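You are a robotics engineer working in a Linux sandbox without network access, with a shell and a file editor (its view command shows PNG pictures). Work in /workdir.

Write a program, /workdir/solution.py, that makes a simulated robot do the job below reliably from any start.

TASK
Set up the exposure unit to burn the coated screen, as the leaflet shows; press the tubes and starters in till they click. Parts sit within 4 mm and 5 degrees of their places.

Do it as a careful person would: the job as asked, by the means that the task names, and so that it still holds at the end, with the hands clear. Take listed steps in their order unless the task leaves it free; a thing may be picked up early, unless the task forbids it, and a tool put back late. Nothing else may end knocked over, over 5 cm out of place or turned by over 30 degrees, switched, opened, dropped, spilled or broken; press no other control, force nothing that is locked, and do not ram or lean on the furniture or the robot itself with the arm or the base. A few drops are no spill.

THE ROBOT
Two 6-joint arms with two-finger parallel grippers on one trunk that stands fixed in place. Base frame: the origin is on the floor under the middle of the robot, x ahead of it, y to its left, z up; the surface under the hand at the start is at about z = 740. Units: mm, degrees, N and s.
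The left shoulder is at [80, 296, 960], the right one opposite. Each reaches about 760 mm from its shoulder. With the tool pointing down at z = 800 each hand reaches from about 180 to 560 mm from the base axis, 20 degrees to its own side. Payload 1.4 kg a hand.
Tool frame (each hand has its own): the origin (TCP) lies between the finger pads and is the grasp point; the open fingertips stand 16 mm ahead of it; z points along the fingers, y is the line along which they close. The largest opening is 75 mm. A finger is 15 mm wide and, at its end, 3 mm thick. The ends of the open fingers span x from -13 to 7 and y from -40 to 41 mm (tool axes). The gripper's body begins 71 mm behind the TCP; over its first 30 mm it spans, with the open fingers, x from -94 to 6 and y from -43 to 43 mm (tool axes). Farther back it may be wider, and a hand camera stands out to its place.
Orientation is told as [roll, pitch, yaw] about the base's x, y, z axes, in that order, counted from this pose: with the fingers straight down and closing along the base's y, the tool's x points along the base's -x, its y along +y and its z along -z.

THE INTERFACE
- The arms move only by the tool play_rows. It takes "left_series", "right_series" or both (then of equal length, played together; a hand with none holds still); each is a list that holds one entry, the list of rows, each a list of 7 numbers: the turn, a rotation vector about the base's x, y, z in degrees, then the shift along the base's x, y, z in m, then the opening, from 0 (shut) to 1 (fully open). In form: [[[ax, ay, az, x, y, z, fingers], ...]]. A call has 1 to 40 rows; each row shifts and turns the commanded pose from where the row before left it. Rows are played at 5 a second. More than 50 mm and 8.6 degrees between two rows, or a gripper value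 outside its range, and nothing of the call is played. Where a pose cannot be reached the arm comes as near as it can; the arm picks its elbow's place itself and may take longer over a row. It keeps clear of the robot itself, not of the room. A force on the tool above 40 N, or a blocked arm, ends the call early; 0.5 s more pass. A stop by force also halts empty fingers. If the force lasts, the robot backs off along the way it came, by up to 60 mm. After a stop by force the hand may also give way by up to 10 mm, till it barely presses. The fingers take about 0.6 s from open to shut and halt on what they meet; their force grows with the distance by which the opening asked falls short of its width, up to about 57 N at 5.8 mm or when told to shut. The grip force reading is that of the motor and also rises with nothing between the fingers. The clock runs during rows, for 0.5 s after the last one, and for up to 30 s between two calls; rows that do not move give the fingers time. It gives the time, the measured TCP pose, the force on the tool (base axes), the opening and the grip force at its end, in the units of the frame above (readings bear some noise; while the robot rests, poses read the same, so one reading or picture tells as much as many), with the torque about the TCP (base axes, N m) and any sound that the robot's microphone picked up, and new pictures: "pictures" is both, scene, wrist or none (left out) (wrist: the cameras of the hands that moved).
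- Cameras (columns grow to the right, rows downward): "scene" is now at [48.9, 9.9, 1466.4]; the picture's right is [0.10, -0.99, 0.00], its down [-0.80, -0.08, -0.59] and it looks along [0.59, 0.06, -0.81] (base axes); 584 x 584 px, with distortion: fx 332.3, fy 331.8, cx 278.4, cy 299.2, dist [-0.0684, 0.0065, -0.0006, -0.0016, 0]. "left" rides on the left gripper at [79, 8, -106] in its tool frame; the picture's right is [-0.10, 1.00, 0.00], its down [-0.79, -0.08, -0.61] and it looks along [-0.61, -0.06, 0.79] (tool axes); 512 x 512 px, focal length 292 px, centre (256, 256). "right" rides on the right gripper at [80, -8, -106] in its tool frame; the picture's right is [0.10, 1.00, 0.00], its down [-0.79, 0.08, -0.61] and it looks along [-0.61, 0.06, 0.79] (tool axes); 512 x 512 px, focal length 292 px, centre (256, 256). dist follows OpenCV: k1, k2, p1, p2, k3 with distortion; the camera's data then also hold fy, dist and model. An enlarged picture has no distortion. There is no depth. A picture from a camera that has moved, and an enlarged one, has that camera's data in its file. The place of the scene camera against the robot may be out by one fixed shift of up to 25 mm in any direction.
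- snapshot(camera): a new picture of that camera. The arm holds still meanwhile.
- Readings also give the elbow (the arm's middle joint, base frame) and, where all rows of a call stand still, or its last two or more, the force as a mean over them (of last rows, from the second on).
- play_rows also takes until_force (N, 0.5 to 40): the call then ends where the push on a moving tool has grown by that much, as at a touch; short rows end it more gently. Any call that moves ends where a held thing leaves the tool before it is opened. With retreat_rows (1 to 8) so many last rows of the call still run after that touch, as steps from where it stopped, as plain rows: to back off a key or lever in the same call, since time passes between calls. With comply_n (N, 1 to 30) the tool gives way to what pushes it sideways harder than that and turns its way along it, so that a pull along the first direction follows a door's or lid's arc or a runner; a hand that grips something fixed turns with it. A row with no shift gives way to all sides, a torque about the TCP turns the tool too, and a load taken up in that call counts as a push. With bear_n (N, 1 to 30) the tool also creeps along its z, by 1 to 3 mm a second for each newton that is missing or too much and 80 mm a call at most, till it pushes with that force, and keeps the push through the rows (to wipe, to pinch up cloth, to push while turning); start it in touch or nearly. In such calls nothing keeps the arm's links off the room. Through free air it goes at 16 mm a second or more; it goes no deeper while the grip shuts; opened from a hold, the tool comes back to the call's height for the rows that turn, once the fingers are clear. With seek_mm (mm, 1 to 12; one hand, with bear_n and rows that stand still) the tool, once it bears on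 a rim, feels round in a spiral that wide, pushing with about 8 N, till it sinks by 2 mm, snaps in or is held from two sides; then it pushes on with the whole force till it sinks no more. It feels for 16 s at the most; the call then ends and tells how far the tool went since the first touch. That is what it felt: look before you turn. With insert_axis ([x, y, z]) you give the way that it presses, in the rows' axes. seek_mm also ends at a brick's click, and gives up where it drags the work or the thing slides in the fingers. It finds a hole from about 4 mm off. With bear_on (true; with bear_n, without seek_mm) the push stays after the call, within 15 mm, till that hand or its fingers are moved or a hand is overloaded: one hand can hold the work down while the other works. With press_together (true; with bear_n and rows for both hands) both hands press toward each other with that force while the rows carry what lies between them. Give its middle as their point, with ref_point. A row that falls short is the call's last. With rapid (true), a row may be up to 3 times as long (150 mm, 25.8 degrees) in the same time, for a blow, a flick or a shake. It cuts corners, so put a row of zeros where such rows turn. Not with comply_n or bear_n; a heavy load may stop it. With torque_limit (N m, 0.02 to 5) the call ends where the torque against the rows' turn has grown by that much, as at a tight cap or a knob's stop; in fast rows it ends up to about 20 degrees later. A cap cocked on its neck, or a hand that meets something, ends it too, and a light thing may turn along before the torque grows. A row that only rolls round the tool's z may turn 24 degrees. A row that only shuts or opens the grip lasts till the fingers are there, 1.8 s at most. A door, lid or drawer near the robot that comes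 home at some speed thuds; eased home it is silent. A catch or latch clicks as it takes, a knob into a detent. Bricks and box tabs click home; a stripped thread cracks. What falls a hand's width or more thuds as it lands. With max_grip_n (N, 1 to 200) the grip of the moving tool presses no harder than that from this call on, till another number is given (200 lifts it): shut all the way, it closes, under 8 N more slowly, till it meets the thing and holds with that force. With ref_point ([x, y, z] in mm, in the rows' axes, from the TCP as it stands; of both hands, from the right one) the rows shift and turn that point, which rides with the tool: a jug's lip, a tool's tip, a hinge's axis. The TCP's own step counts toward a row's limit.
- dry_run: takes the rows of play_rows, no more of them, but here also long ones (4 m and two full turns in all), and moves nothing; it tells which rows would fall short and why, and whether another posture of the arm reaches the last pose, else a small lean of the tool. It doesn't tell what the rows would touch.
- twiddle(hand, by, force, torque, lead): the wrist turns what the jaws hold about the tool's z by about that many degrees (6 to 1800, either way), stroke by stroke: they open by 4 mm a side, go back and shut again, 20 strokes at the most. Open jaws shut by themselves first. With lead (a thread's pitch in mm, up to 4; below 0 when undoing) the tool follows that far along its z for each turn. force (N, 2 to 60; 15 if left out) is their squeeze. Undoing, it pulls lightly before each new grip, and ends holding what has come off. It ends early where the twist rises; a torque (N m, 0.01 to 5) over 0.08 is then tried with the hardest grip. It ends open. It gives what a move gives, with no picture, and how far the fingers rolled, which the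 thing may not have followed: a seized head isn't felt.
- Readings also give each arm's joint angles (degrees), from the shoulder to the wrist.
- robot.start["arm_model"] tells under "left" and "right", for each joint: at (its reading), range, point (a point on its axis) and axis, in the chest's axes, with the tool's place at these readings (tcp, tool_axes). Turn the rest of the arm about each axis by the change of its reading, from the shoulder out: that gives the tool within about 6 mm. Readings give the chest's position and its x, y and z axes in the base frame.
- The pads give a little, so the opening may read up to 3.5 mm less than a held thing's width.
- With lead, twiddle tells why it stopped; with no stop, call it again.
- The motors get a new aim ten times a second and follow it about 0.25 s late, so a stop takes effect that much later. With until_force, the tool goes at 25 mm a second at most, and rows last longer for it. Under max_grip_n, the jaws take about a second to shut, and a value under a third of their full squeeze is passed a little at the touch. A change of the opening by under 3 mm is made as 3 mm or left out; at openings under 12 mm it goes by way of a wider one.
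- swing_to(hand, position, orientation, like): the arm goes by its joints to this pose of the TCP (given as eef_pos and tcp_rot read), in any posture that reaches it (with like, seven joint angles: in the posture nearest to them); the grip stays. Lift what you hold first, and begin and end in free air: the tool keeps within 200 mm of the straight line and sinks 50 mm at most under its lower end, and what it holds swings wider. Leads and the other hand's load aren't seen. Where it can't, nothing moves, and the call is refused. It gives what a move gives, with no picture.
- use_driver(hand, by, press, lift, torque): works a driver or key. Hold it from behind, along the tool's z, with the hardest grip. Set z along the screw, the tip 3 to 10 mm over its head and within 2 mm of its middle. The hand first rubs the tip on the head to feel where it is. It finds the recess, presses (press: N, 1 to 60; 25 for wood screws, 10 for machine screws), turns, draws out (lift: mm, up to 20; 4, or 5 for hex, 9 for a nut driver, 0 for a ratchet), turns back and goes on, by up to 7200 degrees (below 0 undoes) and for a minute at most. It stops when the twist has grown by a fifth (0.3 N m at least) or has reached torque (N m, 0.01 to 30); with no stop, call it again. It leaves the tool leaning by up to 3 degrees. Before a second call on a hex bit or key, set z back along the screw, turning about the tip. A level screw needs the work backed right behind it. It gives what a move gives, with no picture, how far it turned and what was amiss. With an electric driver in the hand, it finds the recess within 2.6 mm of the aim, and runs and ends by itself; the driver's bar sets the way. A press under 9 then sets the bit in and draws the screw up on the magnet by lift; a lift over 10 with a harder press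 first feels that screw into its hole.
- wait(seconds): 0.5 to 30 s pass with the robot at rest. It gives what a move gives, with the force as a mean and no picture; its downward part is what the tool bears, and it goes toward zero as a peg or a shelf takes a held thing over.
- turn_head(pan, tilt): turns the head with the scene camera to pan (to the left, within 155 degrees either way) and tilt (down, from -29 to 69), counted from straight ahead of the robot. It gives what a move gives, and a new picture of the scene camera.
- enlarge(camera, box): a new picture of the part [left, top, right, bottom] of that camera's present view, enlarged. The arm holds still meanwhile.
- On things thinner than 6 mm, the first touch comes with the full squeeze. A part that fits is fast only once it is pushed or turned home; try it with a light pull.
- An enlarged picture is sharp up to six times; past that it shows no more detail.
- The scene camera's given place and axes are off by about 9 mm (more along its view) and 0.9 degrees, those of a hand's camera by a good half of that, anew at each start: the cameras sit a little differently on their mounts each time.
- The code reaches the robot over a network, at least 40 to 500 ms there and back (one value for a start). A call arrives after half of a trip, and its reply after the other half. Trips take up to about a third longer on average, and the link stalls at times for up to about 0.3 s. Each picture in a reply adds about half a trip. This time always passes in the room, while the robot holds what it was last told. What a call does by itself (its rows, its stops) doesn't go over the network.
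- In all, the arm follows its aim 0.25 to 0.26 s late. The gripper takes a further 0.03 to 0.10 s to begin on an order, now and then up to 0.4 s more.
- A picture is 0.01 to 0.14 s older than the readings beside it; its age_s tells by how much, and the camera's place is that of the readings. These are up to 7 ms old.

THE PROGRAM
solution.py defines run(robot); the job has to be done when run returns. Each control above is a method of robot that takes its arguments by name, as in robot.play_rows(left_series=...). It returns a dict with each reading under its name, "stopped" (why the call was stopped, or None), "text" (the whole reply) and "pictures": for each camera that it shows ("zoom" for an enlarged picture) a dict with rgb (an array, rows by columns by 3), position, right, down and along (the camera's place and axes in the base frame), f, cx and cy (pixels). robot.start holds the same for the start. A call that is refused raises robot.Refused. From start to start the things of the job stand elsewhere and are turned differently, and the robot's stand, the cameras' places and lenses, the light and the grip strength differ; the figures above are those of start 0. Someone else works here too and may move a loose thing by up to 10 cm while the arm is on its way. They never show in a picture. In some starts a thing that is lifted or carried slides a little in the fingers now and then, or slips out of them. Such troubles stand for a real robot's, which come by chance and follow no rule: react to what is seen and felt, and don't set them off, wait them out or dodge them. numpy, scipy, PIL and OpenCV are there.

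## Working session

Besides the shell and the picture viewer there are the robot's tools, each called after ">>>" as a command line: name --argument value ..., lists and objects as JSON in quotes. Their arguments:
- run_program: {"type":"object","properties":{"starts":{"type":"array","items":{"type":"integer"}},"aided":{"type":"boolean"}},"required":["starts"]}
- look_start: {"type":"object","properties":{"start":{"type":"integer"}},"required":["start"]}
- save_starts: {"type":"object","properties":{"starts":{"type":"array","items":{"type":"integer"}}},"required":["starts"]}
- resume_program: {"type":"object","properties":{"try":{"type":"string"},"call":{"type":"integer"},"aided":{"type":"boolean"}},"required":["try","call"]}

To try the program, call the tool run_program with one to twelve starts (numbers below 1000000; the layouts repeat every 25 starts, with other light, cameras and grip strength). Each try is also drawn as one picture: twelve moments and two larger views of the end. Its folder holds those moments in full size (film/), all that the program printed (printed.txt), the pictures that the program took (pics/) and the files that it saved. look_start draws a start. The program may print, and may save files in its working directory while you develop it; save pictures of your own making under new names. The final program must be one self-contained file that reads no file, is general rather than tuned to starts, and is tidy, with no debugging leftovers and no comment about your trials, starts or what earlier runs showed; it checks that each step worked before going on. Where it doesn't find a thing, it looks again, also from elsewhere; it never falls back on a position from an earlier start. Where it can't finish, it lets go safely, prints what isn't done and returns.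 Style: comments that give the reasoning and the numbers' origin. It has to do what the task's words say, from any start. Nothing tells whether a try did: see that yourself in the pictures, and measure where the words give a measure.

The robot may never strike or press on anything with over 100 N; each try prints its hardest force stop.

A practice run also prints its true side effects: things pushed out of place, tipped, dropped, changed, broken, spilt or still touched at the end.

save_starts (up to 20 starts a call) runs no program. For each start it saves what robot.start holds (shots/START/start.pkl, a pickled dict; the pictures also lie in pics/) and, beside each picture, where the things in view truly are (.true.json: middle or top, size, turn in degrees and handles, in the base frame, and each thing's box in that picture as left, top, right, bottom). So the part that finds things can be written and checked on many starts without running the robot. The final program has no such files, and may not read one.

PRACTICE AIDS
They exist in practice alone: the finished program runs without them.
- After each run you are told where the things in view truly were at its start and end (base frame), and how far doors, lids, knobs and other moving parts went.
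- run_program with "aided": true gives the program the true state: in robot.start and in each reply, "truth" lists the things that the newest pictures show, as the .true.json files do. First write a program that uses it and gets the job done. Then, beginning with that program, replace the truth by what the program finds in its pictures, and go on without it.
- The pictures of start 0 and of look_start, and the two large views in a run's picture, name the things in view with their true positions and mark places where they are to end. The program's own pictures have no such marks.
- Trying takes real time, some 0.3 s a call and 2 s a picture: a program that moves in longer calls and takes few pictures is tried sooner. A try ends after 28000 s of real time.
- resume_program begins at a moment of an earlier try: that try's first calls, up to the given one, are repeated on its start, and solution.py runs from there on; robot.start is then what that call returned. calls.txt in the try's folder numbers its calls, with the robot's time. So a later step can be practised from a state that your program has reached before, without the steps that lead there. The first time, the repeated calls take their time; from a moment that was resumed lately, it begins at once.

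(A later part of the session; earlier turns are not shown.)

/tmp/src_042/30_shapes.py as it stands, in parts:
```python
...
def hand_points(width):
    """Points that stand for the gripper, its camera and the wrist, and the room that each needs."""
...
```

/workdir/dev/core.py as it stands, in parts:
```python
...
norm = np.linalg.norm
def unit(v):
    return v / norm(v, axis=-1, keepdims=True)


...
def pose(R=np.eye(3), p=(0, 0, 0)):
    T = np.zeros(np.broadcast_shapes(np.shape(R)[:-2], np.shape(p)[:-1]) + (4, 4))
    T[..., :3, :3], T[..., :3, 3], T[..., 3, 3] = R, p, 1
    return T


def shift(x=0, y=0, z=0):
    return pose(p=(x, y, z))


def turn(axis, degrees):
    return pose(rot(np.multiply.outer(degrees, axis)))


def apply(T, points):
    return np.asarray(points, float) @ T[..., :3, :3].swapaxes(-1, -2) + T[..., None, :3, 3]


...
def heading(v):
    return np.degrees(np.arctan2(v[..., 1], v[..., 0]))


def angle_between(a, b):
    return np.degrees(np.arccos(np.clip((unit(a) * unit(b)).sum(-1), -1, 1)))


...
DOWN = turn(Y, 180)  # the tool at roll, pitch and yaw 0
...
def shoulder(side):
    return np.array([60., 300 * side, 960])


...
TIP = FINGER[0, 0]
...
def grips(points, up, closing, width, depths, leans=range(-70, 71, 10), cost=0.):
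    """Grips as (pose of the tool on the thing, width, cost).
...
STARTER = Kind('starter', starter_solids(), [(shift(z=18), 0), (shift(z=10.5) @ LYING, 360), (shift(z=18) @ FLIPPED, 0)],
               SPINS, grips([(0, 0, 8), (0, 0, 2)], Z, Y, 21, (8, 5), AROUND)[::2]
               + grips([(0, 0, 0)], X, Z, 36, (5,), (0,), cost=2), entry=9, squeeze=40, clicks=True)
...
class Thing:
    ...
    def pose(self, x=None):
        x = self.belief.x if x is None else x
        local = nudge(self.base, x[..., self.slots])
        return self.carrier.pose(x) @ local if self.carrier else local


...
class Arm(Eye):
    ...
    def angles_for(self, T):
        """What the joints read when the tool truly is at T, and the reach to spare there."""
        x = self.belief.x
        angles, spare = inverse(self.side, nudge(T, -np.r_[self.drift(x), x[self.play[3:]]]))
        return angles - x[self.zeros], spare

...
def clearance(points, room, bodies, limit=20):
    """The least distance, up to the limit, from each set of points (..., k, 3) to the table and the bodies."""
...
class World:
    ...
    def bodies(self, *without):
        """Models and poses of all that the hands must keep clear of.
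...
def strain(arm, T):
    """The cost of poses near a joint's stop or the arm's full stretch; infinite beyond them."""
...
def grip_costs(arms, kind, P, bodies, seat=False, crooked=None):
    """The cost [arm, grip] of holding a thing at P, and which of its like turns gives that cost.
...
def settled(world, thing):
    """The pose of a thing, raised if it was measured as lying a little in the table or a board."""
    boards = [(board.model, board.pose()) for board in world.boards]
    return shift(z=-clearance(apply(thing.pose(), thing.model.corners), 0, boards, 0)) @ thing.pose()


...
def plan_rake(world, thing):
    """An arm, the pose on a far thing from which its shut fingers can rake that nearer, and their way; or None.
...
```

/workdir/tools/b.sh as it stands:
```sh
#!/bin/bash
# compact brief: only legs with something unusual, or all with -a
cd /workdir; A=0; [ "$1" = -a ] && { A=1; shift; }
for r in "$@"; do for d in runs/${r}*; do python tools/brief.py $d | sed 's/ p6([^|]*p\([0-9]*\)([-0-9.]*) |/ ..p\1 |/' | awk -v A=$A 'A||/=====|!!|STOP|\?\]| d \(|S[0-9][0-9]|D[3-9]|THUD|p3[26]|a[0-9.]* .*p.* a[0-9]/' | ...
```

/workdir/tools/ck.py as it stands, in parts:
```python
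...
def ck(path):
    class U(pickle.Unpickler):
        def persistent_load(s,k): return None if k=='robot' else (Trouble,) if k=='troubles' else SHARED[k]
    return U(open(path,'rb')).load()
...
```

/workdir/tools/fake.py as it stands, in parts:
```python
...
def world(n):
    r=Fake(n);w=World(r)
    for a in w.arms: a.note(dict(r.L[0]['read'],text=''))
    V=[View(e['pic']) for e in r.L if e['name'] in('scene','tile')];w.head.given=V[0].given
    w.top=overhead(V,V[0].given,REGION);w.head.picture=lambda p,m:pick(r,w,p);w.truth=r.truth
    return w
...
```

>>> run_program --starts '[15,16,17,18,19,20,21,22,23,24,86]'

```text
start 15: the program ran to its end; ended at 1035 s after 687 calls; force stops 0; side effects: none; picture: runs/048_start15/film.png
truly, at the start (base frame, mm): exposure case middle [529.0, 8.0, 772.0], turned -101.0 degrees; glass plate middle [726.0, 397.0, 764.0], turned 160.0 degrees; film positive middle [662.0, -249.0, 755.0], turned -96.0 degrees; coated screen middle [480.0, 448.0, 759.0], turned -124.0 degrees; pressure pad middle [726.0, -400.0, 772.0], turned -166.0 degrees; steel weight middle [545.0, 206.0, 767.0], turned -68.0 degrees; steel weight middle [634.0, 244.0, 767.0], turned -74.0 degrees; lamp tube middle [443.0, -237.0, 761.0], turned -96.0 degrees; lamp starter middle [451.0, -556.0, 750.0], turned -76.0 degrees; lamp tube middle [580.0, -390.0, 757.0], turned -91.0 degrees; lamp starter middle [508.0, -452.0, 759.0], turned 112.0 degrees; lamp tube middle [538.0, -247.0, 761.0], turned -96.0 degrees; lamp starter middle [447.0, -393.0, 759.0], turned 172.0 degrees; glass board middle [587.0, 325.0, 744.0], turned -91.0 degrees; lamp board middle [576.0, -316.0, 750.0], turned -96.0 degrees
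truly, at the end (base frame, mm): exposure case middle [472.0, 29.0, 772.0], turned -89.0 degrees; glass plate middle [473.0, 29.0, 811.0], turned -89.0 degrees; film positive middle [486.0, 28.0, 806.0], turned -89.0 degrees; coated screen middle [471.0, 28.0, 811.0], turned 91.0 degrees; pressure pad middle [470.0, 26.0, 826.0], turned 91.0 degrees; steel weight middle [470.0, 63.0, 845.0], turned -127.0 degrees; steel weight middle [471.0, -11.0, 845.0], turned -126.0 degrees; lamp tube middle [428.0, 52.0, 768.0], turned -89.0 degrees; lamp starter middle [475.0, -49.0, 770.0], turned -38.0 degrees; lamp starter middle [520.0, -48.0, 770.0], turned -99.0 degrees; lamp starter middle [430.0, -50.0, 770.0], turned -161.0 degrees
Trying again: the starter is not where it was
Trying again: the fingers missed the film
The exposure unit is set up.

start 16: the program ran to its end; ended at 898 s after 543 calls; force stops 0; side effects: none; picture: runs/048_start16/film.png
truly, at the start (base frame, mm): exposure case middle [482.0, -12.0, 772.0], turned 2.0 degrees; glass plate middle [545.0, 402.0, 764.0], turned 11.0 degrees; film positive middle [575.0, -215.0, 755.0], turned 94.0 degrees; coated screen middle [351.0, 421.0, 759.0], turned 93.0 degrees; pressure pad middle [662.0, -385.0, 770.0], turned -72.0 degrees; steel weight middle [321.0, 173.0, 762.0], turned 18.0 degrees; steel weight middle [389.0, 275.0, 767.0], turned -178.0 degrees; lamp tube middle [325.0, -247.0, 761.0], turned -87.0 degrees; lamp starter middle [317.0, -386.0, 759.0], turned 43.0 degrees; lamp tube middle [373.0, -244.0, 761.0], turned -87.0 degrees; lamp starter middle [527.0, -399.0, 759.0], turned 25.0 degrees; lamp tube middle [455.0, -390.0, 757.0], turned -92.0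 degrees; lamp starter middle [523.0, -445.0, 759.0], turned 57.0 degrees; lamp board middle [469.0, -304.0, 750.0], turned -87.0 degrees; folded teal t-shirt middle [505.0, -729.0, 792.0], turned -90.0 degrees; folded teal t-shirt middle [512.0, -723.0, 771.0], turned -89.0 degrees
truly, at the end (base frame, mm): exposure case middle [482.0, -12.0, 772.0], turned 2.0 degrees; glass plate middle [482.0, -12.0, 811.0], turned 2.0 degrees; film positive middle [482.0, 0.0, 806.0], turned 2.0 degrees; coated screen middle [482.0, -13.0, 811.0], turned 2.0 degrees; pressure pad middle [482.0, -13.0, 826.0], turned 2.0 degrees; steel weight middle [445.0, -15.0, 845.0], turned 99.0 degrees; steel weight middle [520.0, -12.0, 845.0], turned -160.0 degrees; lamp tube middle [460.0, -57.0, 768.0], turned -178.0 degrees; lamp tube middle [456.0, 33.0, 768.0], turned 2.0 degrees
The exposure unit is set up.

start 17: the program ran to its end; ended at 988 s after 599 calls; force stops 0; side effects: none; picture: runs/048_start17/film.png
truly, at the start (base frame, mm): exposure case middle [537.0, 29.0, 772.0], turned -95.0 degrees; glass plate middle [599.0, 330.0, 764.0], turned -90.0 degrees; film positive middle [591.0, -216.0, 755.0], turned -43.0 degrees; coated screen middle [413.0, 444.0, 759.0], turned 105.0 degrees; pressure pad middle [608.0, -402.0, 772.0], turned -4.0 degrees; steel weight middle [391.0, 227.0, 758.0], turned 130.0 degrees; steel weight middle [588.0, 486.0, 767.0], turned 37.0 degrees; lamp tube middle [379.0, -220.0, 761.0], turned -90.0 degrees; lamp starter middle [398.0, -379.0, 759.0], turned -31.0 degrees; lamp tube middle [427.0, -220.0, 761.0], turned -90.0 degrees; lamp starter middle [331.0, -140.0, 750.0], turned -169.0 degrees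; lamp tube middle [475.0, -220.0, 761.0], turned -90.0 degrees; lamp starter middle [419.0, -322.0, 759.0], turned -107.0 degrees; glass board middle [522.0, 416.0, 744.0], turned -88.0 degrees; lamp board middle [520.0, -285.0, 750.0], turned -90.0 degrees
truly, at the end (base frame, mm): exposure case middle [422.0, 48.0, 772.0], turned -84.0 degrees; glass plate middle [424.0, 48.0, 811.0], turned -84.0 degrees; film positive middle [436.0, 49.0, 806.0], turned -83.0 degrees; coated screen middle [423.0, 47.0, 811.0], turned -84.0 degrees; pressure pad middle [424.0, 47.0, 826.0], turned 96.0 degrees; steel weight middle [420.0, 83.0, 845.0], turned 136.0 degrees; steel weight middle [427.0, 9.0, 845.0], turned -32.0 degrees; lamp tube middle [375.0, 67.0, 768.0], turned -84.0 degrees
The exposure unit is set up.

start 18: the program ran to its end; ended at 953 s after 642 calls; force stops 0; side effects: none; picture: runs/048_start18/film.png
truly, at the start (base frame, mm): exposure case middle [593.0, 6.0, 772.0], turned -109.0 degrees; glass plate middle [693.0, 362.0, 764.0], turned -170.0 degrees; film positive middle [614.0, -261.0, 755.0], turned 42.0 degrees; coated screen middle [415.0, 444.0, 759.0], turned 57.0 degrees; pressure pad middle [712.0, -433.0, 770.0], turned -156.0 degrees; steel weight middle [487.0, 189.0, 767.0], turned 84.0 degrees; steel weight middle [400.0, 200.0, 767.0], turned 123.0 degrees; lamp tube middle [373.0, -301.0, 761.0], turned -87.0 degrees; lamp starter middle [389.0, -493.0, 759.0], turned -34.0 degrees; lamp tube middle [500.0, -247.0, 757.0], turned 99.0 degrees; lamp starter middle [315.0, -275.0, 750.0], turned -157.0 degrees; lamp tube middle [543.0, -449.0, 757.0], turned 74.0 degrees; lamp starter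 middle [432.0, -455.0, 759.0], turned -39.0 degrees; lamp board middle [517.0, -359.0, 750.0], turned -87.0 degrees; glass board middle [521.0, 334.0, 744.0], turned -91.0 degrees; folded teal t-shirt middle [555.0, -729.0, 792.0], turned -90.0 degrees
truly, at the end (base frame, mm): exposure case middle [456.0, 21.0, 772.0], turned -93.0 degrees; glass plate middle [456.0, 20.0, 811.0], turned -93.0 degrees; film positive middle [468.0, 21.0, 806.0], turned -94.0 degrees; coated screen middle [455.0, 20.0, 811.0], turned -93.0 degrees; pressure pad middle [455.0, 19.0, 826.0], turned -92.0 degrees; steel weight middle [455.0, -17.0, 845.0], turned 36.0 degrees; steel weight middle [457.0, 56.0, 845.0], turned 150.0 degrees; lamp tube middle [413.0, 47.0, 768.0], turned -93.0 degrees; lamp starter middle [407.0, -55.0, 770.0], turned 62.0 degrees; lamp starter middle [497.0, -60.0, 770.0], turned 155.0 degrees; lamp tube middle [503.0, 42.0, 768.0], turned -93.0 degrees; lamp starter middle [452.0, -57.0, 770.0], turned -95.0 degrees
The exposure unit is set up.

start 19: the program ran to its end; ended at 884 s after 592 calls; force stops 0; side effects: none; picture: runs/048_start19/film.png
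truly, at the start (base frame, mm): exposure case middle [543.0, 106.0, 772.0], turned 86.0 degrees; glass plate middle [610.0, 502.0, 764.0], turned -85.0 degrees; film positive middle [555.0, -186.0, 755.0], turned -97.0 degrees; coated screen middle [374.0, 433.0, 759.0], turned 176.0 degrees; pressure pad middle [594.0, -349.0, 772.0], turned -60.0 degrees; steel weight middle [427.0, 322.0, 767.0], turned 87.0 degrees; steel weight middle [348.0, 311.0, 767.0], turned 46.0 degrees; lamp tube middle [336.0, -168.0, 761.0], turned -97.0 degrees; lamp tube middle [384.0, -174.0, 761.0], turned -97.0 degrees; lamp starter middle [467.0, -335.0, 759.0], turned 111.0 degrees; lamp tube middle [432.0, -180.0, 761.0], turned -97.0 degrees; lamp starter middle [303.0, -288.0, 759.0], turned 72.0 degrees; glass board middle [463.0, 440.0, 744.0], turned -87.0 degrees; lamp board middle [467.0, -250.0, 750.0], turned -97.0 degrees
truly, at the end (base frame, mm): exposure case middle [409.0, 127.0, 772.0], turned 97.0 degrees; glass plate middle [408.0, 127.0, 811.0], turned 98.0 degrees; film positive middle [396.0, 126.0, 806.0], turned 98.0 degrees; coated screen middle [409.0, 127.0, 811.0], turned 98.0 degrees; pressure pad middle [410.0, 127.0, 826.0], turned -82.0 degrees; steel weight middle [415.0, 90.0, 845.0], turned 96.0 degrees; steel weight middle [405.0, 164.0, 845.0], turned 46.0 degrees; lamp tube middle [455.0, 109.0, 768.0], turned -83.0 degrees; lamp starter middle [353.0, 199.0, 770.0], turned -37.0 degrees; lamp tube middle [366.0, 98.0, 768.0], turned -83.0 degrees; lamp tube middle [411.0, 103.0, 768.0], turned -83.0 degrees; lamp starter middle [442.0, 210.0, 770.0], turned -111.0 degrees
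The exposure unit is set up.

start 20: the program ran to its end; ended at 675 s after 500 calls; force stops 0; side effects: none; picture: runs/048_start20/film.png
truly, at the start (base frame, mm): exposure case middle [379.0, -64.0, 772.0], turned -158.0 degrees; glass plate middle [505.0, 327.0, 764.0], turned -88.0 degrees; film positive middle [541.0, -342.0, 755.0], turned 11.0 degrees; coated screen middle [327.0, 326.0, 759.0], turned -100.0 degrees; pressure pad middle [577.0, -491.0, 772.0], turned -132.0 degrees; steel weight middle [279.0, 123.0, 763.0], turned -96.0 degrees; steel weight middle [392.0, 140.0, 767.0], turned -132.0 degrees; lamp tube middle [291.0, -322.0, 761.0], turned -87.0 degrees; lamp starter middle [394.0, -442.0, 759.0], turned -85.0 degrees; lamp tube middle [339.0, -320.0, 761.0], turned -87.0 degrees; lamp starter middle [334.0, -471.0, 759.0], turned 180.0 degrees; lamp tube middle [325.0, -513.0, 757.0], turned -170.0 degrees; lamp starter middle [440.0, -513.0, 759.0], turned 124.0 degrees; lamp board middle [435.0, -380.0, 750.0], turned -87.0 degrees; glass board middle [418.0, 263.0, 744.0], turned -100.0 degrees
truly, at the end (base frame, mm): exposure case middle [379.0, -64.0, 772.0], turned -158.0 degrees; glass plate middle [379.0, -66.0, 811.0], turned -158.0 degrees; film positive middle [384.0, -76.0, 806.0], turned -157.0 degrees; coated screen middle [379.0, -64.0, 811.0], turned 22.0 degrees; pressure pad middle [380.0, -63.0, 826.0], turned 23.0 degrees; steel weight middle [415.0, -49.0, 845.0], turned -29.0 degrees; steel weight middle [346.0, -78.0, 845.0], turned -30.0 degrees; lamp starter middle [307.0, -94.0, 770.0], turned -167.0 degrees; lamp starter middle [325.0, -136.0, 770.0], turned -66.0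 degrees; lamp tube middle [385.0, -14.0, 768.0], turned -157.0 degrees; lamp starter middle [290.0, -53.0, 770.0], turned -9.0 degrees
The exposure unit is set up.

start 21: the program ran to its end; ended at 955 s after 626 calls; force stops 0; side effects: none; picture: runs/048_start21/film.png
truly, at the start (base frame, mm): exposure case middle [519.0, 66.0, 772.0], turned 75.0 degrees; glass plate middle [670.0, 439.0, 764.0], turned 165.0 degrees; film positive middle [604.0, -182.0, 755.0], turned -85.0 degrees; coated screen middle [444.0, 486.0, 759.0], turned -36.0 degrees; pressure pad middle [779.0, -303.0, 763.0], turned -99.0 degrees; steel weight middle [425.0, 336.0, 767.0], turned 27.0 degrees; steel weight middle [358.0, 315.0, 767.0], turned 80.0 degrees; lamp tube middle [386.0, -210.0, 761.0], turned -85.0 degrees; lamp starter middle [559.0, -330.0, 759.0], turned -135.0 degrees; lamp tube middle [433.0, -206.0, 761.0], turned -85.0 degrees; lamp starter middle [386.0, -409.0, 759.0], turned -58.0 degrees; lamp tube middle [481.0, -202.0, 761.0], turned -85.0 degrees; lamp starter middle [453.0, -319.0, 759.0], turned 152.0 degrees; lamp board middle [531.0, -263.0, 750.0], turned -85.0 degrees; glass board middle [520.0, 415.0, 744.0], turned -95.0 degrees; folded teal t-shirt middle [555.0, -679.0, 792.0], turned -90.0 degrees
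truly, at the end (base frame, mm): exposure case middle [446.0, 108.0, 772.0], turned 100.0 degrees; glass plate middle [445.0, 108.0, 811.0], turned 99.0 degrees; film positive middle [433.0, 106.0, 806.0], turned 98.0 degrees; coated screen middle [447.0, 109.0, 811.0], turned -81.0 degrees; pressure pad middle [445.0, 109.0, 826.0], turned -81.0 degrees; steel weight middle [451.0, 71.0, 845.0], turned -173.0 degrees; steel weight middle [440.0, 145.0, 845.0], turned 74.0 degrees; lamp tube middle [494.0, 92.0, 768.0], turned -81.0 degrees; lamp tube middle [449.0, 84.0, 768.0], turned -80.0 degrees; lamp starter middle [388.0, 177.0, 770.0], turned -110.0 degrees; lamp tube middle [405.0, 77.0, 768.0], turned 100.0 degrees
Trying again: the pad is not where it was
The exposure unit is set up.

start 22: the program ran to its end; ended at 708 s after 348 calls; force stops 0; side effects: none; picture: runs/048_start22/film.png
truly, at the start (base frame, mm): exposure case middle [471.0, 84.0, 772.0], turned 151.0 degrees; glass plate middle [629.0, 513.0, 764.0], turned -17.0 degrees; film positive middle [642.0, -174.0, 755.0], turned 89.0 degrees; coated screen middle [398.0, 544.0, 759.0], turned 102.0 degrees; pressure pad middle [659.0, -331.0, 772.0], turned 177.0 degrees; steel weight middle [450.0, 296.0, 767.0], turned -99.0 degrees; steel weight middle [354.0, 321.0, 767.0], turned -171.0 degrees; lamp tube middle [383.0, -171.0, 761.0], turned -91.0 degrees; lamp starter middle [312.0, -482.0, 750.0], turned -117.0 degrees; lamp tube middle [478.0, -228.0, 761.0], turned -95.0 degrees; lamp starter middle [411.0, -276.0, 759.0], turned -46.0 degrees; lamp tube middle [489.0, -350.0, 757.0], turned -177.0 degrees; lamp starter middle [605.0, -32.0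, 750.0], turned -117.0 degrees; lamp board middle [522.0, -237.0, 750.0], turned -91.0 degrees; folded teal t-shirt middle [555.0, -629.0, 792.0], turned -90.0 degrees; glass board middle [510.0, 440.0, 744.0], turned -92.0 degrees
truly, at the end (base frame, mm): exposure case middle [471.0, 84.0, 772.0], turned 151.0 degrees; glass plate middle [629.0, 513.0, 764.0], turned -17.0 degrees; film positive middle [642.0, -174.0, 755.0], turned 89.0 degrees; coated screen middle [398.0, 544.0, 759.0], turned 102.0 degrees; pressure pad middle [659.0, -331.0, 772.0], turned 177.0 degrees; steel weight middle [450.0, 296.0, 767.0], turned -99.0 degrees; steel weight middle [354.0, 321.0, 767.0], turned -171.0 degrees; lamp tube middle [514.0, 111.0, 768.0], turned -29.0 degrees; lamp starter middle [403.0, 122.0, 770.0], turned 119.0 degrees; lamp tube middle [492.0, 72.0, 768.0], turned 151.0 degrees; lamp starter middle [425.0, 161.0, 770.0], turned -69.0 degrees; lamp tube middle [469.0, 33.0, 768.0], turned 151.0 degrees; lamp starter middle [708.0, -48.0, 751.0], turned -89.0 degrees
Trying again: the starter is not where it was
Trying again: the starter cannot be brought to its place
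Trying again: the starter cannot be brought to its place
Trying again: the starter cannot be brought to its place
Trying again: the starter cannot be brought to its place
Trying again: the starter cannot be brought to its place
Trying again: the starter cannot be brought to its place
Trying again: the starter cannot be brought to its place
Giving up: it went wrong too often
Not put in: starter, glass, film, screen, pad, weight, weight

start 23: the program ran to its end; ended at 814 s after 613 calls; force stops 0; side effects: none; picture: runs/048_start23/film.png
truly, at the start (base frame, mm): exposure case middle [463.0, -33.0, 772.0], turned 3.0 degrees; glass plate middle [550.0, 373.0, 764.0], turned -112.0 degrees; film positive middle [557.0, -240.0, 755.0], turned -129.0 degrees; coated screen middle [358.0, 297.0, 759.0], turned -82.0 degrees; pressure pad middle [628.0, -459.0, 772.0], turned 176.0 degrees; steel weight middle [349.0, 161.0, 767.0], turned 145.0 degrees; steel weight middle [545.0, 128.0, 767.0], turned -115.0 degrees; lamp tube middle [312.0, -273.0, 757.0], turned 89.0 degrees; lamp starter middle [526.0, -416.0, 759.0], turned 48.0 degrees; lamp tube middle [382.0, -318.0, 761.0], turned -90.0 degrees; lamp starter middle [426.0, -527.0, 759.0], turned 135.0 degrees; lamp tube middle [430.0, -318.0, 761.0], turned -90.0 degrees; lamp starter middle [438.0, -596.0, 750.0], turned -135.0 degrees; lamp board middle [475.0, -384.0, 750.0], turned -90.0 degrees; glass board middle [463.0, 267.0, 744.0], turned -82.0 degrees
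truly, at the end (base frame, mm): exposure case middle [463.0, -33.0, 772.0], turned 3.0 degrees; glass plate middle [463.0, -32.0, 811.0], turned 2.0 degrees; film positive middle [463.0, -19.0, 806.0], turned 2.0 degrees; coated screen middle [464.0, -33.0, 811.0], turned -178.0 degrees; pressure pad middle [465.0, -32.0, 826.0], turned -177.0 degrees; steel weight middle [428.0, -34.0, 845.0], turned -137.0 degrees; steel weight middle [502.0, -30.0, 845.0], turned -97.0 degrees; lamp tube middle [437.0, 12.0, 768.0], turned 3.0 degrees; lamp tube middle [441.0, -78.0, 768.0], turned 3.0 degrees
The exposure unit is set up.

start 24: the program ran to its end; ended at 919 s after 612 calls; force stops 0; side effects: none; picture: runs/048_start24/film.png
truly, at the start (base frame, mm): exposure case middle [542.0, 19.0, 772.0], turned 19.0 degrees; glass plate middle [669.0, 355.0, 764.0], turned 32.0 degrees; film positive middle [616.0, -233.0, 755.0], turned 35.0 degrees; coated screen middle [424.0, 437.0, 759.0], turned -136.0 degrees; pressure pad middle [717.0, -436.0, 770.0], turned 130.0 degrees; steel weight middle [519.0, 189.0, 767.0], turned 8.0 degrees; steel weight middle [404.0, 195.0, 767.0], turned -39.0 degrees; lamp tube middle [387.0, -250.0, 761.0], turned -93.0 degrees; lamp starter middle [575.0, -416.0, 759.0], turned 39.0 degrees; lamp tube middle [394.0, -362.0, 757.0], turned 2.0 degrees; lamp starter middle [462.0, -458.0, 759.0], turned 143.0 degrees; lamp tube middle [483.0, -256.0, 761.0], turned -93.0 degrees; lamp starter middle [496.0, -411.0, 759.0], turned -29.0 degrees; lamp board middle [524.0, -324.0, 750.0], turned -93.0 degrees; glass board middle [538.0, 319.0, 744.0], turned -90.0 degrees
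truly, at the end (base frame, mm): exposure case middle [480.0, 8.0, 772.0], turned 15.0 degrees; glass plate middle [479.0, 9.0, 811.0], turned 15.0 degrees; film positive middle [476.0, 21.0, 806.0], turned 15.0 degrees; coated screen middle [479.0, 7.0, 811.0], turned -165.0 degrees; pressure pad middle [480.0, 6.0, 826.0], turned 15.0 degrees; steel weight middle [516.0, 16.0, 845.0], turned -24.0 degrees; steel weight middle [445.0, -4.0, 845.0], turned 4.0 degrees; lamp tube middle [445.0, 46.0, 768.0], turned -165.0 degrees; lamp starter middle [544.0, 73.0, 770.0], turned -65.0 degrees; lamp tube middle [468.0, -41.0, 768.0], turned 15.0 degrees
The exposure unit is set up.

start 86: the program ran to its end; ended at 1038 s after 618 calls; force stops 0; side effects: none; picture: runs/048_start86/film.png
truly, at the start (base frame, mm): exposure case middle [627.0, -7.0, 772.0], turned -180.0 degrees; glass plate middle [652.0, 316.0, 764.0], turned -90.0 degrees; film positive middle [650.0, -243.0, 755.0], turned -96.0 degrees; coated screen middle [453.0, 454.0, 759.0], turned -76.0 degrees; pressure pad middle [651.0, -419.0, 772.0], turned -127.0 degrees; steel weight middle [487.0, 327.0, 767.0], turned -177.0 degrees; steel weight middle [421.0, 200.0, 767.0], turned -97.0 degrees; lamp tube middle [436.0, -247.0, 761.0], turned -90.0 degrees; lamp starter middle [443.0, -399.0, 759.0], turned 75.0 degrees; lamp tube middle [485.0, -208.0, 760.0], turned -83.0 degrees; lamp starter middle [393.0, -438.0, 755.0], turned 168.0 degrees; lamp tube middle [532.0, -246.0, 761.0], turned -90.0 degrees; lamp starter middle [480.0, -358.0, 759.0], turned 90.0 degrees; glass board middle [577.0, 317.0, 744.0], turned -90.0 degrees; lamp board middle [577.0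, -311.0, 750.0], turned -90.0 degrees
truly, at the end (base frame, mm): exposure case middle [530.0, 15.0, 772.0], turned 179.0 degrees; glass plate middle [530.0, 14.0, 811.0], turned 179.0 degrees; film positive middle [530.0, 2.0, 806.0], turned 179.0 degrees; coated screen middle [530.0, 15.0, 811.0], turned 179.0 degrees; pressure pad middle [531.0, 15.0, 826.0], turned -2.0 degrees; steel weight middle [569.0, 13.0, 845.0], turned 151.0 degrees; steel weight middle [493.0, 16.0, 845.0], turned -53.0 degrees; lamp tube middle [554.0, 13.0, 768.0], turned 179.0 degrees; lamp starter middle [451.0, -29.0, 770.0], turned 94.0 degrees; lamp starter middle [453.0, 61.0, 770.0], turned 83.0 degrees; lamp tube middle [553.0, -32.0, 768.0], turned 179.0 degrees; lamp starter middle [452.0, 16.0, 770.0], turned -58.0 degrees
Trying again: the case is not where it was
Trying again: the fingers missed the film
The exposure unit is set up.
```

```bash
cd /workdir; W=200 tools/b.sh 048 | awk '!s[substr($0,index($0," "),45)]++' | head -50; grep -n -E "^(>>|!!|<<)|look.*starter|find.*starter" runs/048_start22/log.txt | tail -62 | head -34 | cut -c1-170
```

```text
===== runs/048_start15
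c61 d (left 3.5 T 10) case L18 | i
c184 c (right 10.1 F 55) starter L36 ?sta36 !!the starter is not where it was') EMPTY | i i ?sta38 ?sta39 [star] S40 i
c496 c (right 15.8 T 40) film L87 !!the fingers missed the film') EMPTY | i i
===== runs/048_start16
===== runs/048_start17
c61 d (left 1.9 T 10) case L18 | i
===== runs/048_start18
c62 d (right 2.9 T 30) case L18 | i
===== runs/048_start19
c61 d (left 1.6 T 10) case L18 | i
===== runs/048_start20
===== runs/048_start21
c61 d (left 2.0 T 0) case L18 | i
c466 c (right 18.9 F 60) pad L81 ?pad81 !!the pad is not where it was') EMPTY | i i ?pad83 ?pad84 [pad] S86 i
===== runs/048_start22
 [case] [glas] [film] [scre] [pad] [tube] [star] [weig] S1 i i i i i i i i i i i i [star] S17 i
c317 c (right 20.5 F 0) starter L56 ?sta56 !!the starter is not where it was') EMPTY | i i ?sta58 ?sta59 [star] S60 i !!the starter cannot be brought to its place') !!the starter cannot be brought to 
===== runs/048_start23
===== runs/048_start24
 [case] [glas] [film] [scre] [pad?] [pad] [tube] [star] [weig] S1 i i i i i i i i i i i i
c65 d (left 2.0 T 20) case L18 | i
===== runs/048_start86
c63 d (right 4.3 T 40) case L18 ?cas18 !!the case is not where it was') !!the case is not where it was') !!the case is not where it was') EMPTY | i ?cas19 ?cas20 i [case] S21
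c447 c (right 12.3 T 40) film L83 !!the fingers missed the film') EMPTY | i i ?fil86
689:!! carry Trouble('the starter is not where it was') 
690:!! advance Trouble('the starter is not where it was') 
691:>> empty_hand c321 12:20:30
693:>> let_go . c322 12:20:31
698:<< let_go None
699:<< empty_hand None
700:>> inspect case c324 12:20:33
705:<< inspect None
706:>> inspect starter c328 12:20:42
710:  look58 right starter False sc [0.02, 0.02] n 229 innov [ 3.6 -1.4 -0.4 -0.   0.  -1.2] moved [0. 0. 0. 0. 0. 0.]
712:  look59 right starter False sc [0.02, 0.04] n 228 innov [ 1.1 16.3  0.4  0.1  0.1 -1.6] moved [0. 0. 0. 0. 0. 0.]
713:<< inspect None
714:>> review c334 12:20:56
715:<< review None
716:>> advance 1 c334 12:20:56
717:>> overviews c334 12:20:56
718:<< overviews .
720:  find scene starter 1 [array([702., -48., 757.])] [0.95, 0.43, 0.31, 0.33, 0.26, 0.93]
722:>> inspect starter c345 12:21:12
724:  look61 right starter True sc [0.76, 0.74] n 217 innov [ 5.1 -0.2 -6.5 -0.  -3.1  1.3] moved [ 4.8 -0.4 -6.3  0.1 -3.   1.2]
725:<< inspect None
726:>> rake starter c347 12:21:17
727:!! rake Trouble('the starter cannot be brought to its place') 
728:!! advance Trouble('the starter cannot be brought to its place') 
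729:>> advance 2 c347 12:21:17
730:>> overviews c347 12:21:17
731:<< overviews .
732:>> rake starter c347 12:21:18
733:!! rake Trouble('the starter cannot be brought to its place') 
734:!! advance Trouble('the starter cannot be brought to its place') 
735:>> advance 3 c347 12:21:18
736:>> overviews c347 12:21:18
737:<< overviews .
738:>> rake starter c347 12:21:18
```

```bash
cd /workdir && python tools/mont.py v/a.png 1 0.7 runs/048_start22/ov/060.jpg; python tools/mont.py v/b.png 3 0.7 runs/048_start22/ov/056.jpg runs/048_start22/ov/018.jpg runs/048_start22/ov/061.jpg; cat src/35_kinds.py; cat tools/ck.py; ls runs/048_start22/*.pkl
```

```text
# ------------------------------------------------------------------------------------------------
# Kinds of things: how each may lie, which turns leave it as it was, and how it can be gripped.
# ------------------------------------------------------------------------------------------------

def grips(points, up, closing, width, depths, leans=range(-70, 71, 10), cost=0.):
    """Grips as (pose of the tool on the thing, width, cost).

    The fingers close along `closing`, either way round, and may lean about that line, for there
    their pads stay flat on the thing. The tips pass a point by one of the depths; the first point
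    and the first depth are the best.
    """
    found = []
    for (i, point), (j, depth), lean, y in itertools.product(enumerate(points), enumerate(depths), leans,
                                                             (closing, -closing)):
        z = rot(y * lean) @ -up
        found.append((pose(np.c_[np.cross(y, z), y, z], point + z * (depth - TIP)), width, cost + .5 * (i > 0) + .5 * j))
    return found


class Kind:
    """rests are (pose on level ground at the origin, the range of yaws that look different)."""

    def __init__(self, name, solids, rests, alike=(np.eye(4),), ways=(), entry=0., squeeze=57, clicks=False):
        self.name, self.model, self.rests, self.alike = name, Model(solids), rests, np.array(alike)
        self.entry = entry  # how far above its seat it first meets what guides it in
        self.home = 3 if clicks else max(3, entry / 4)  # how far above its seat it may seem to be when it is in
        self.squeeze, self.clicks, self.round = squeeze, clicks, len(alike) > 2
        self.grips, self.widths, self.costs = (np.array([way[k] for way in ways]) for k in range(3))
        low, high = self.model.corners.min(0), self.model.corners.max(0)
        axes = [np.linspace(a, b, int((b - a) / 22) + 2) for a, b in zip(low, high)]
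        self.filling = np.stack(np.meshgrid(*axes), -1).reshape(-1, 3)  # points all through its box
        self.core = (low + high) / 2 + np.r_[[(0, 0, 0)], .6 * (self.model.corners - (low + high) / 2)]  # and well inside it


def yawed(rests, step, tilts=(np.eye(4),)):
    """The rests, tilted in these ways and turned in steps of about so many degrees."""
    return np.concatenate([turn(Z, np.linspace(0, span, int(np.ceil(span / step)) or 1, endpoint=False))
                           @ tilt @ rest for rest, span in rests for tilt in tilts])


LEVEL, LYING, FLIPPED = np.eye(4), turn(Y, 90), turn(Y, 180)
HALF_TURN, SPINS = turn(Z, [0, 180]), turn(Z, np.arange(0, 360, 15))
AROUND = range(-130, 131, 5)  # leans from the axis of a round thing, from over its top to beyond its side

CASE = Kind('case', case_solids(), [(LEVEL, 360)],
            ways=[way for wall, across in ((108, X), (-108, X), (84, Y), (-84, Y))
                  for way in grips([wall * across + 46 * Z], Z, across, 12, (10,))])
DECK = Model([(block(-200, 170, -470, 470, 600, 900), 'clear')]  # the robot's own stand, with the room that it keeps
             + mirrored([(lathe([(80, 900), (80, 1100)], 60, 300), 'clear')], Y))
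WALL, LAUNDRY = (Model([(block(0, 1000, 0, y, TABLE, TABLE + z), 'clear')]) for y, z in ((300, 800), (-300, 65)))
LEAFLET = Kind('leaflet', leaflet_solids(), [])
BOARD, LAMP_BOARD = Kind('board', board_solids(), []), Kind('lamp board', lamp_board_solids(), [])
TUBE = Kind('tube', tube_solids(), [(shift(z=8) @ LYING, 180)], np.r_[SPINS, SPINS @ FLIPPED],
            grips([(0, 0, 0), (0, 0, -25), (0, 0, 25)], X, Y, 16, (5.5, 3.5))[::2], entry=17.3, squeeze=30, clicks=True)
STARTER = Kind('starter', starter_solids(), [(shift(z=18), 0), (shift(z=10.5) @ LYING, 360), (shift(z=18) @ FLIPPED, 0)],
               SPINS, grips([(0, 0, 8), (0, 0, 2)], Z, Y, 21, (8, 5), AROUND)[::2]
               + grips([(0, 0, 0)], X, Z, 36, (5,), (0,), cost=2), entry=9, squeeze=40, clicks=True)
GLASS = Kind('glass', glass_solids(), [(LEVEL, 360)], entry=9,
             ways=[way for x in (-93.7, 93.7) for way in grips([(x, 0, 19)], Z, X, 21.5, (12, 9))
                   + grips([(x, 0, 19)], Z, Y, 9.6, (12, 9), cost=1)])
FILM = Kind('film', film_solids(), [(LEVEL, 360)], entry=16, squeeze=25,
            ways=grips([(x, 56, 7) for x in (0, -20, 20, -40, 40)], Z, Y, 14, (4, 1, -2)))
SCREEN = Kind('screen', screen_solids(), [(LEVEL, 180)], HALF_TURN, entry=10,
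              ways=grips([(0, 47, 12), (-20, 47, 12), (20, 47, 12)], Z, Y, 16, (7, 4))
              + grips([(67, 0, 12), (67, -18, 12), (67, 18, 12)], Z, X, 16, (7, 4), cost=.5))
PAD = Kind('pad', pad_solids(), [(LEVEL, 180)], HALF_TURN, entry=18.4,
           ways=grips([(0, y, 37) for y in (0, -15, 15)], Z, X, 12, (9, 6))
           + grips([(0, 0, 37)], Z, Y, 50, (9, 6), cost=.5)
           + [way for closing in rot(np.outer(range(0, 180, 30), Z)) @ X
              for way in grips([(37, 0, 34)], Z, closing, 8, (6,), cost=4)])
WEIGHT = Kind('weight', weight_solids(), [(shift(z=18), 0), (shift(z=18) @ LYING, 180)], np.r_[SPINS, SPINS @ FLIPPED],
              grips([(0, 0, 3)], Z, Y, 36, (13, 9), range(-90, 91, 5))[::2], entry=14.2)
PARTS = {GLASS: 1, FILM: 1, SCREEN: 1, PAD: 1, TUBE: 3, STARTER: 3, WEIGHT: 2}  # large ones first

# The leaflet's steps: what goes in, on what, and where on that.
STEPS = ([(TUBE, CASE, shift(TUBE_X, y, 28) @ LYING) for y in ROWS]
         + [(STARTER, CASE, shift(SOCKET_X, y, 30)) for y in ROWS]
         + [(GLASS, CASE, shift(z=56)), (FILM, GLASS, shift(0, 12, 4)), (SCREEN, GLASS, shift(0, -2, 4.6)),
            (PAD, SCREEN, shift(z=1.6))] + [(WEIGHT, PAD, shift(x, 0, 42.8)) for x in (-37, 37)])


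def displacement(kind, A, B, axes=(1, 1, 1)):
    """How far, along these axes, the corners of a thing at A are from where they would be at B."""
    corners = kind.model.corners * (Z if kind.round else 1)  # of a round thing, only the axis
    return norm((apply(A @ kind.alike, corners) - apply(B, corners)) * axes, axis=-1).max(1).min()
import sys;sys.path.insert(0,'/workdir/dev')
from dbg import *
import core,glob,re
SHARED={k:v for k,v in vars(core).items() if isinstance(v,Kind)};SHARED.update({k+'.model':v.model for k,v in list(SHARED.items())})
def ck(path):
    class U(pickle.Unpickler):
        def persistent_load(s,k): return None if k=='robot' else (Trouble,) if k=='troubles' else SHARED[k]
    return U(open(path,'rb')).load()
def cks(run): return sorted(glob.glob(f'/workdir/runs/{run}/ck_*.pkl'),key=lambda p:int(p.split('_')[-1][:-4]))
def at_step(run,n):
    for p in cks(run):
        j=ck(p)
        if len(j.seated)==n and not j.world.case.lost: r=j
        elif len(j.seated)>n: break
    return r
Thing.tried=[]
runs/048_start22/ck_102.pkl
runs/048_start22/ck_158.pkl
runs/048_start22/ck_190.pkl
runs/048_start22/ck_2.pkl
runs/048_start22/ck_248.pkl
runs/048_start22/ck_317.pkl
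runs/048_start22/ck_347.pkl
runs/048_start22/ck_72.pkl
```

View /workdir/v/a.png

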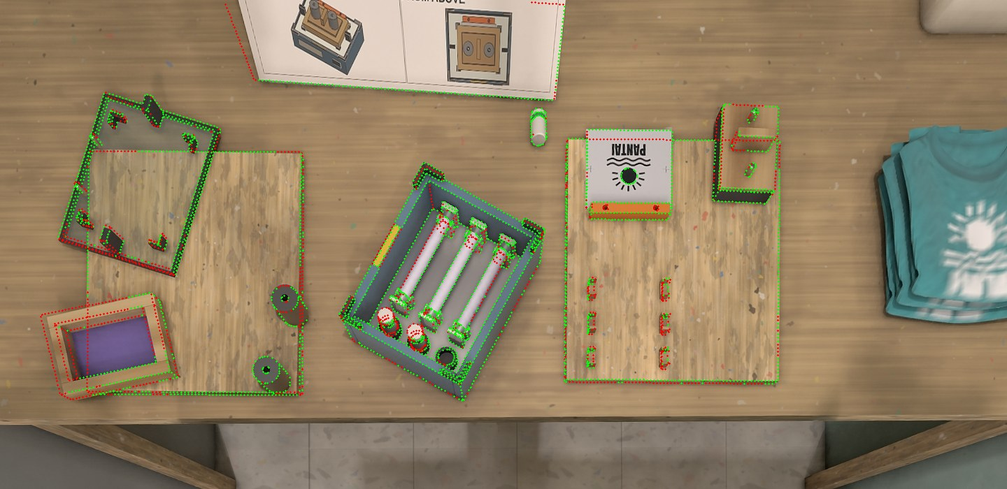

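```bash
cd /workdir && sed -n 84,140p src/30_shapes.py && cat > /tmp/t.py <<'EOF'
import sys;sys.path.insert(0,'/workdir/tools')
from ck import *
j=ck('/workdir/runs/048_start22/ck_347.pkl');w=j.world
th=[t for t in w.parts if t.kind is STARTER and t not in j.seated][0];P=settled(w,th);print(P.round(2));print('leaflet',w.leaflet.pose()[:3].round(2))
arm=w.arms[1];k=STARTER
T=(P@k.alike@k.grips[:,None]).reshape(-1,4,4);T=T[angle_between(T[:,:3,2],-Z)<75]
a,sp=arm.angles_for(T);i=sp>3;T,a,sp=T[i],a[i],sp[i];pts,room=hand_points(31)
fr=clearance(apply(T,pts),room,[],10);fb=clearance(apply(T,pts),room,w.bodies(th),10);st=strain(arm,T)
for n in np.argsort(-fb)[:8]: print('lean %.0f sp %.0f table %.1f bodies %.1f strain %.1f'%(angle_between(T[n,:3,2],-Z),sp[n],fr[n],fb[n],st[n]),a[n].round())
print(grip_costs(w.arms,k,P,None)[0].min(1),grip_costs(w.arms,k,P,w.bodies(th))[0].min(1))
print('rake',plan_rake(w,th));w.leaflet.lost=True;print('rake without leaflet',plan_rake(w,th))
EOF
python /tmp/t.py
```

```text
def leaflet_solids():
    """The foot of the leaflet, which leans back, and the room that it takes up with its stand."""
    return [(prism('x', -215, 215, [(0, 0), (3, 0), (23, 100), (20, 100)]), 'white'),
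            (prism('x', -215, 215, [(20, 100), (23, 100), (63, 300), (60, 300)]), 'hand'),
            (block(-220, 220, -5, 150, 0, 300), 'clear')]


# A finger as (z, x of its slanting back edge, thickness) in the tool's frame; its straight edge is at x = 6.5.
FINGER = np.array([(16, -7, 2.7), (8, -14, 4.3), (-2, -23, 5.9), (-14, -38, 8.7), (-28, -58, 14.8),
                   (-42, -78, 23), (-55, -97, 31), (-71, -97, 31)])
TIP = FINGER[0, 0]


@functools.cache
def fingertips(width):
    """The outline of the fingers' last 44 mm as their own camera sees it."""
    rings = [[(6.5, width / 2, z), (6.5, width / 2 + thickness, z), (-7.1 - .84 * (TIP - z), width / 2 + thickness, z),
              (-7.1 - .84 * (TIP - z), width / 2 + .038 * (TIP - z), z)] for z, _, thickness in FINGER[:5]]
    model = Model(mirrored([(np.array(a + b), 'finger') for a, b in zip(rings, rings[1:])], Y))
    z, y = model.edges[..., 2], model.edges[:, :1, 1]
    joint = (z[:, 0] == z[:, 1]) & (z[:, 0] < TIP)
    inner_crease = (model.normals[..., 0] > .9).any(1) & (model.normals[..., 1] * np.sign(y) < -.9).any(1)
    keep = ~joint & ~inner_crease & (model.normals.prod(1).sum(1) < .9)
    model.edges, model.normals, model.rounding = model.edges[keep], model.normals[keep], model.rounding[keep]
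    return model


@functools.cache
def hand_model(width):
    """The gripper, a little oversize, as something that hides other things."""
    rings = [block(back - 1, 7, width / 2 - .3, width / 2 + thickness + .7, z + .7, z) for z, back, thickness in FINGER]
    fingers = [(np.vstack(rings[a:b + 1]), 'hand') for a, b in ((0, 2), (2, 3), (3, 4), (4, 7))]
    return Model(mirrored(fingers, Y) + [(block(-96, 12, -48, 48, -170, -66), 'hand')])


@functools.cache
def hand_points(width):
    """Points that stand for the gripper, its camera and the wrist, and the room that each needs."""
    points = []
    for z in (16, 12, 8, 3, -2, -8, -14, -21, -28, -42, -55):
        back, thickness = (np.interp(-z, -FINGER[:, 0], FINGER[:, k]) for k in (1, 2))
        points += [(x, side * (width / 2 + y), z) for x in np.linspace(6.5, back, min(7, int(3 - back / 7)))
                   for y in (0, thickness) for side in (1, -1)]
    points += [(x, y, z) for x in (6, -44, -94) for y in (-43, -15, 15, 43) for z in (-71, -101)]
    points += [(x, y, z) for x, z in ((89, -98), (69, -114), (105, -119), (40, -110)) for y in (-21, 0, 21)]
    room = .02 * norm(np.array(points) - (0, 0, TIP), axis=1)  # the hand may lean a degree more than is known
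    return np.array(points + [(-44, 0, -120), (-44, 0, -166)], float), np.r_[room, 36, 45]
[[ -0.01  -0.03   1.   707.11]
 [  0.     1.     0.03 -48.49]
 [ -1.     0.    -0.01 750.77]
 [  0.     0.     0.     1.  ]]
leaflet [[ -0.07   1.     0.   771.73]
 [ -1.    -0.07  -0.   142.57]
 [ -0.    -0.     1.   740.  ]]
lean 39 sp 6 table -2.4 bodies -2.8 strain inf [ 26.  87. -60. -63. -14. 164.]
lean 39 sp 11 table -2.3 bodies -3.0 strain inf [ 26.  83. -53. -66. -14. 163.]
lean 37 sp 15 table -4.1 bodies -4.1 strain inf [ 22.  81. -49. -68.   1. 157.]
lean 37 sp 9 table -4.2 bodies -4.2 strain inf [ 22.  83. -55. -65.   1. 157.]
lean 39 sp 9 table -4.7 bodies -4.7 strain inf [ 26.  85. -55. -65. -14. 164.]
lean 39 sp 4 table -4.7 bodies -4.7 strain inf [ 25.  88. -63. -61. -14. 164.]
lean 41 sp 17 table -6.3 bodies -6.3 strain inf [ 19.  80. -47. -71.  17. 152.]
lean 41 sp 12 table -6.4 bodies -6.4 strain inf [ 19.  83. -52. -68.  17. 152.]
[inf inf] [inf inf]
rake None
rake without leaflet None
```

```bash
cd /workdir && cat > /tmp/t.py <<'EOF'
import sys;sys.path.insert(0,'/workdir/tools')
from ck import *
j=ck('/workdir/runs/048_start22/ck_347.pkl');world=j.world
thing=[t for t in world.parts if t.kind is STARTER and t not in j.seated][0]
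P, (points, room) = settled(world, thing), hand_points(0)
arm = min(world.arms, key=lambda arm: norm(P[:3, 3] - shoulder(arm.side)))
reach = (P[:3, 3] - shoulder(arm.side)) * (1, 1, 0)
out, solids = unit(reach), [apply(P, corners) for *_, corners in thing.model.solids]
print([np.r_[c.min(0),c.max(0)].round() for c in solids])
tips = pose(p=np.array([(*corners[:, :2].mean(0), corners[:, 2].max() - 4) + behind * out for corners in solids for behind in range(4, 61, 2)]))
leans = turn(Z, heading(out)) @ turn(Y, (-35, -45, -55,-60,-65))[:, None] @ DOWN @ turn(Z, (-90, 90))
T = (tips[:, None, None] @ leans @ shift(z=-TIP)).reshape(-1, 4, 4)
hand, cost = apply(T, points), strain(arm, T) 
a=clearance(hand, room, [(thing.model, P)]);b=clearance(hand - 5 * out, 0, [(thing.model, P)]);c=clearance(hand, room, world.bodies(thing))
an,sp=arm.angles_for(T)
for n in np.flatnonzero((a>.5)&(b<0))[:40]: print(apply(T[n],[TIP*Z])[0].round(),'lean %.0f'%angle_between(T[n,:3,2],-Z),'%.1f %.1f %.1f strain %.1f sp %.0f'%(a[n],b[n],c[n],cost[n],sp[n]),an[n].round())
EOF
python /tmp/t.py | awk 'NR==1||NR%2==0'
```

```text
[array([689., -59., 740., 713., -38., 761.]), array([713., -59., 740., 719., -38., 761.]), array([719., -59., 740., 725., -37., 761.])]
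[729. -36. 757.] lean 35 0.6 -2.1 15.8 strain inf sp -45 [ 25.  89. -77. -47.  -1.  89.]
[731. -36. 757.] lean 35 1.7 -1.3 12.3 strain inf sp -46 [ 17.  89. -77. -47.   3. -84.]
[733. -35. 757.] lean 45 2.0 -1.0 15.4 strain inf sp -15 [ 17.  93. -77. -60.   4. -84.]
[737. -34. 757.] lean 55 1.6 -0.1 11.9 strain inf sp 6 [ 26.  88. -59. -83.  -3.  90.]
[739. -33. 757.] lean 55 1.8 -0.0 11.8 strain inf sp 4 [ 25.  90. -62. -81.  -3.  90.]
[733. -42. 757.] lean 35 1.1 -1.8 13.2 strain inf sp -46 [ 17.  90. -77. -47.   4. -84.]
[735. -41. 757.] lean 45 1.3 -1.2 14.8 strain inf sp -14 [ 25.  93. -77. -60.  -1.  90.]
[737. -40. 757.] lean 45 1.8 -0.6 13.0 strain inf sp -16 [ 25.  93. -77. -60.  -1.  90.]
[738. -40. 757.] lean 55 1.1 -0.4 11.5 strain 5.3 sp 7 [ 25.  87. -58. -84.  -2.  91.]
[740. -39. 757.] lean 55 1.5 -0.3 9.7 strain inf sp 5 [ 25.  89. -61. -82.  -2.  91.]
[734. -44. 757.] lean 35 1.1 -1.1 15.0 strain inf sp -46 [ 24.  90. -77. -47.  -1.  90.]
[736. -43. 757.] lean 45 1.4 -1.2 13.5 strain inf sp -15 [ 25.  93. -77. -60.  -1.  90.]
[738. -42. 757.] lean 45 1.8 -0.3 11.7 strain inf sp -17 [ 25.  93. -77. -60.  -1.  90.]
[740. -41. 757.] lean 55 1.2 -0.6 10.2 strain inf sp 7 [ 25.  88. -58. -83.  -2.  91.]
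[742. -41. 757.] lean 55 1.2 -0.5 8.4 strain inf sp 5 [ 25.  89. -61. -82.  -2.  91.]
[743. -40. 757.] lean 60 1.0 -0.1 6.5 strain 3.4 sp 12 [ 16.  87. -52. -94.   5. -85.]
```

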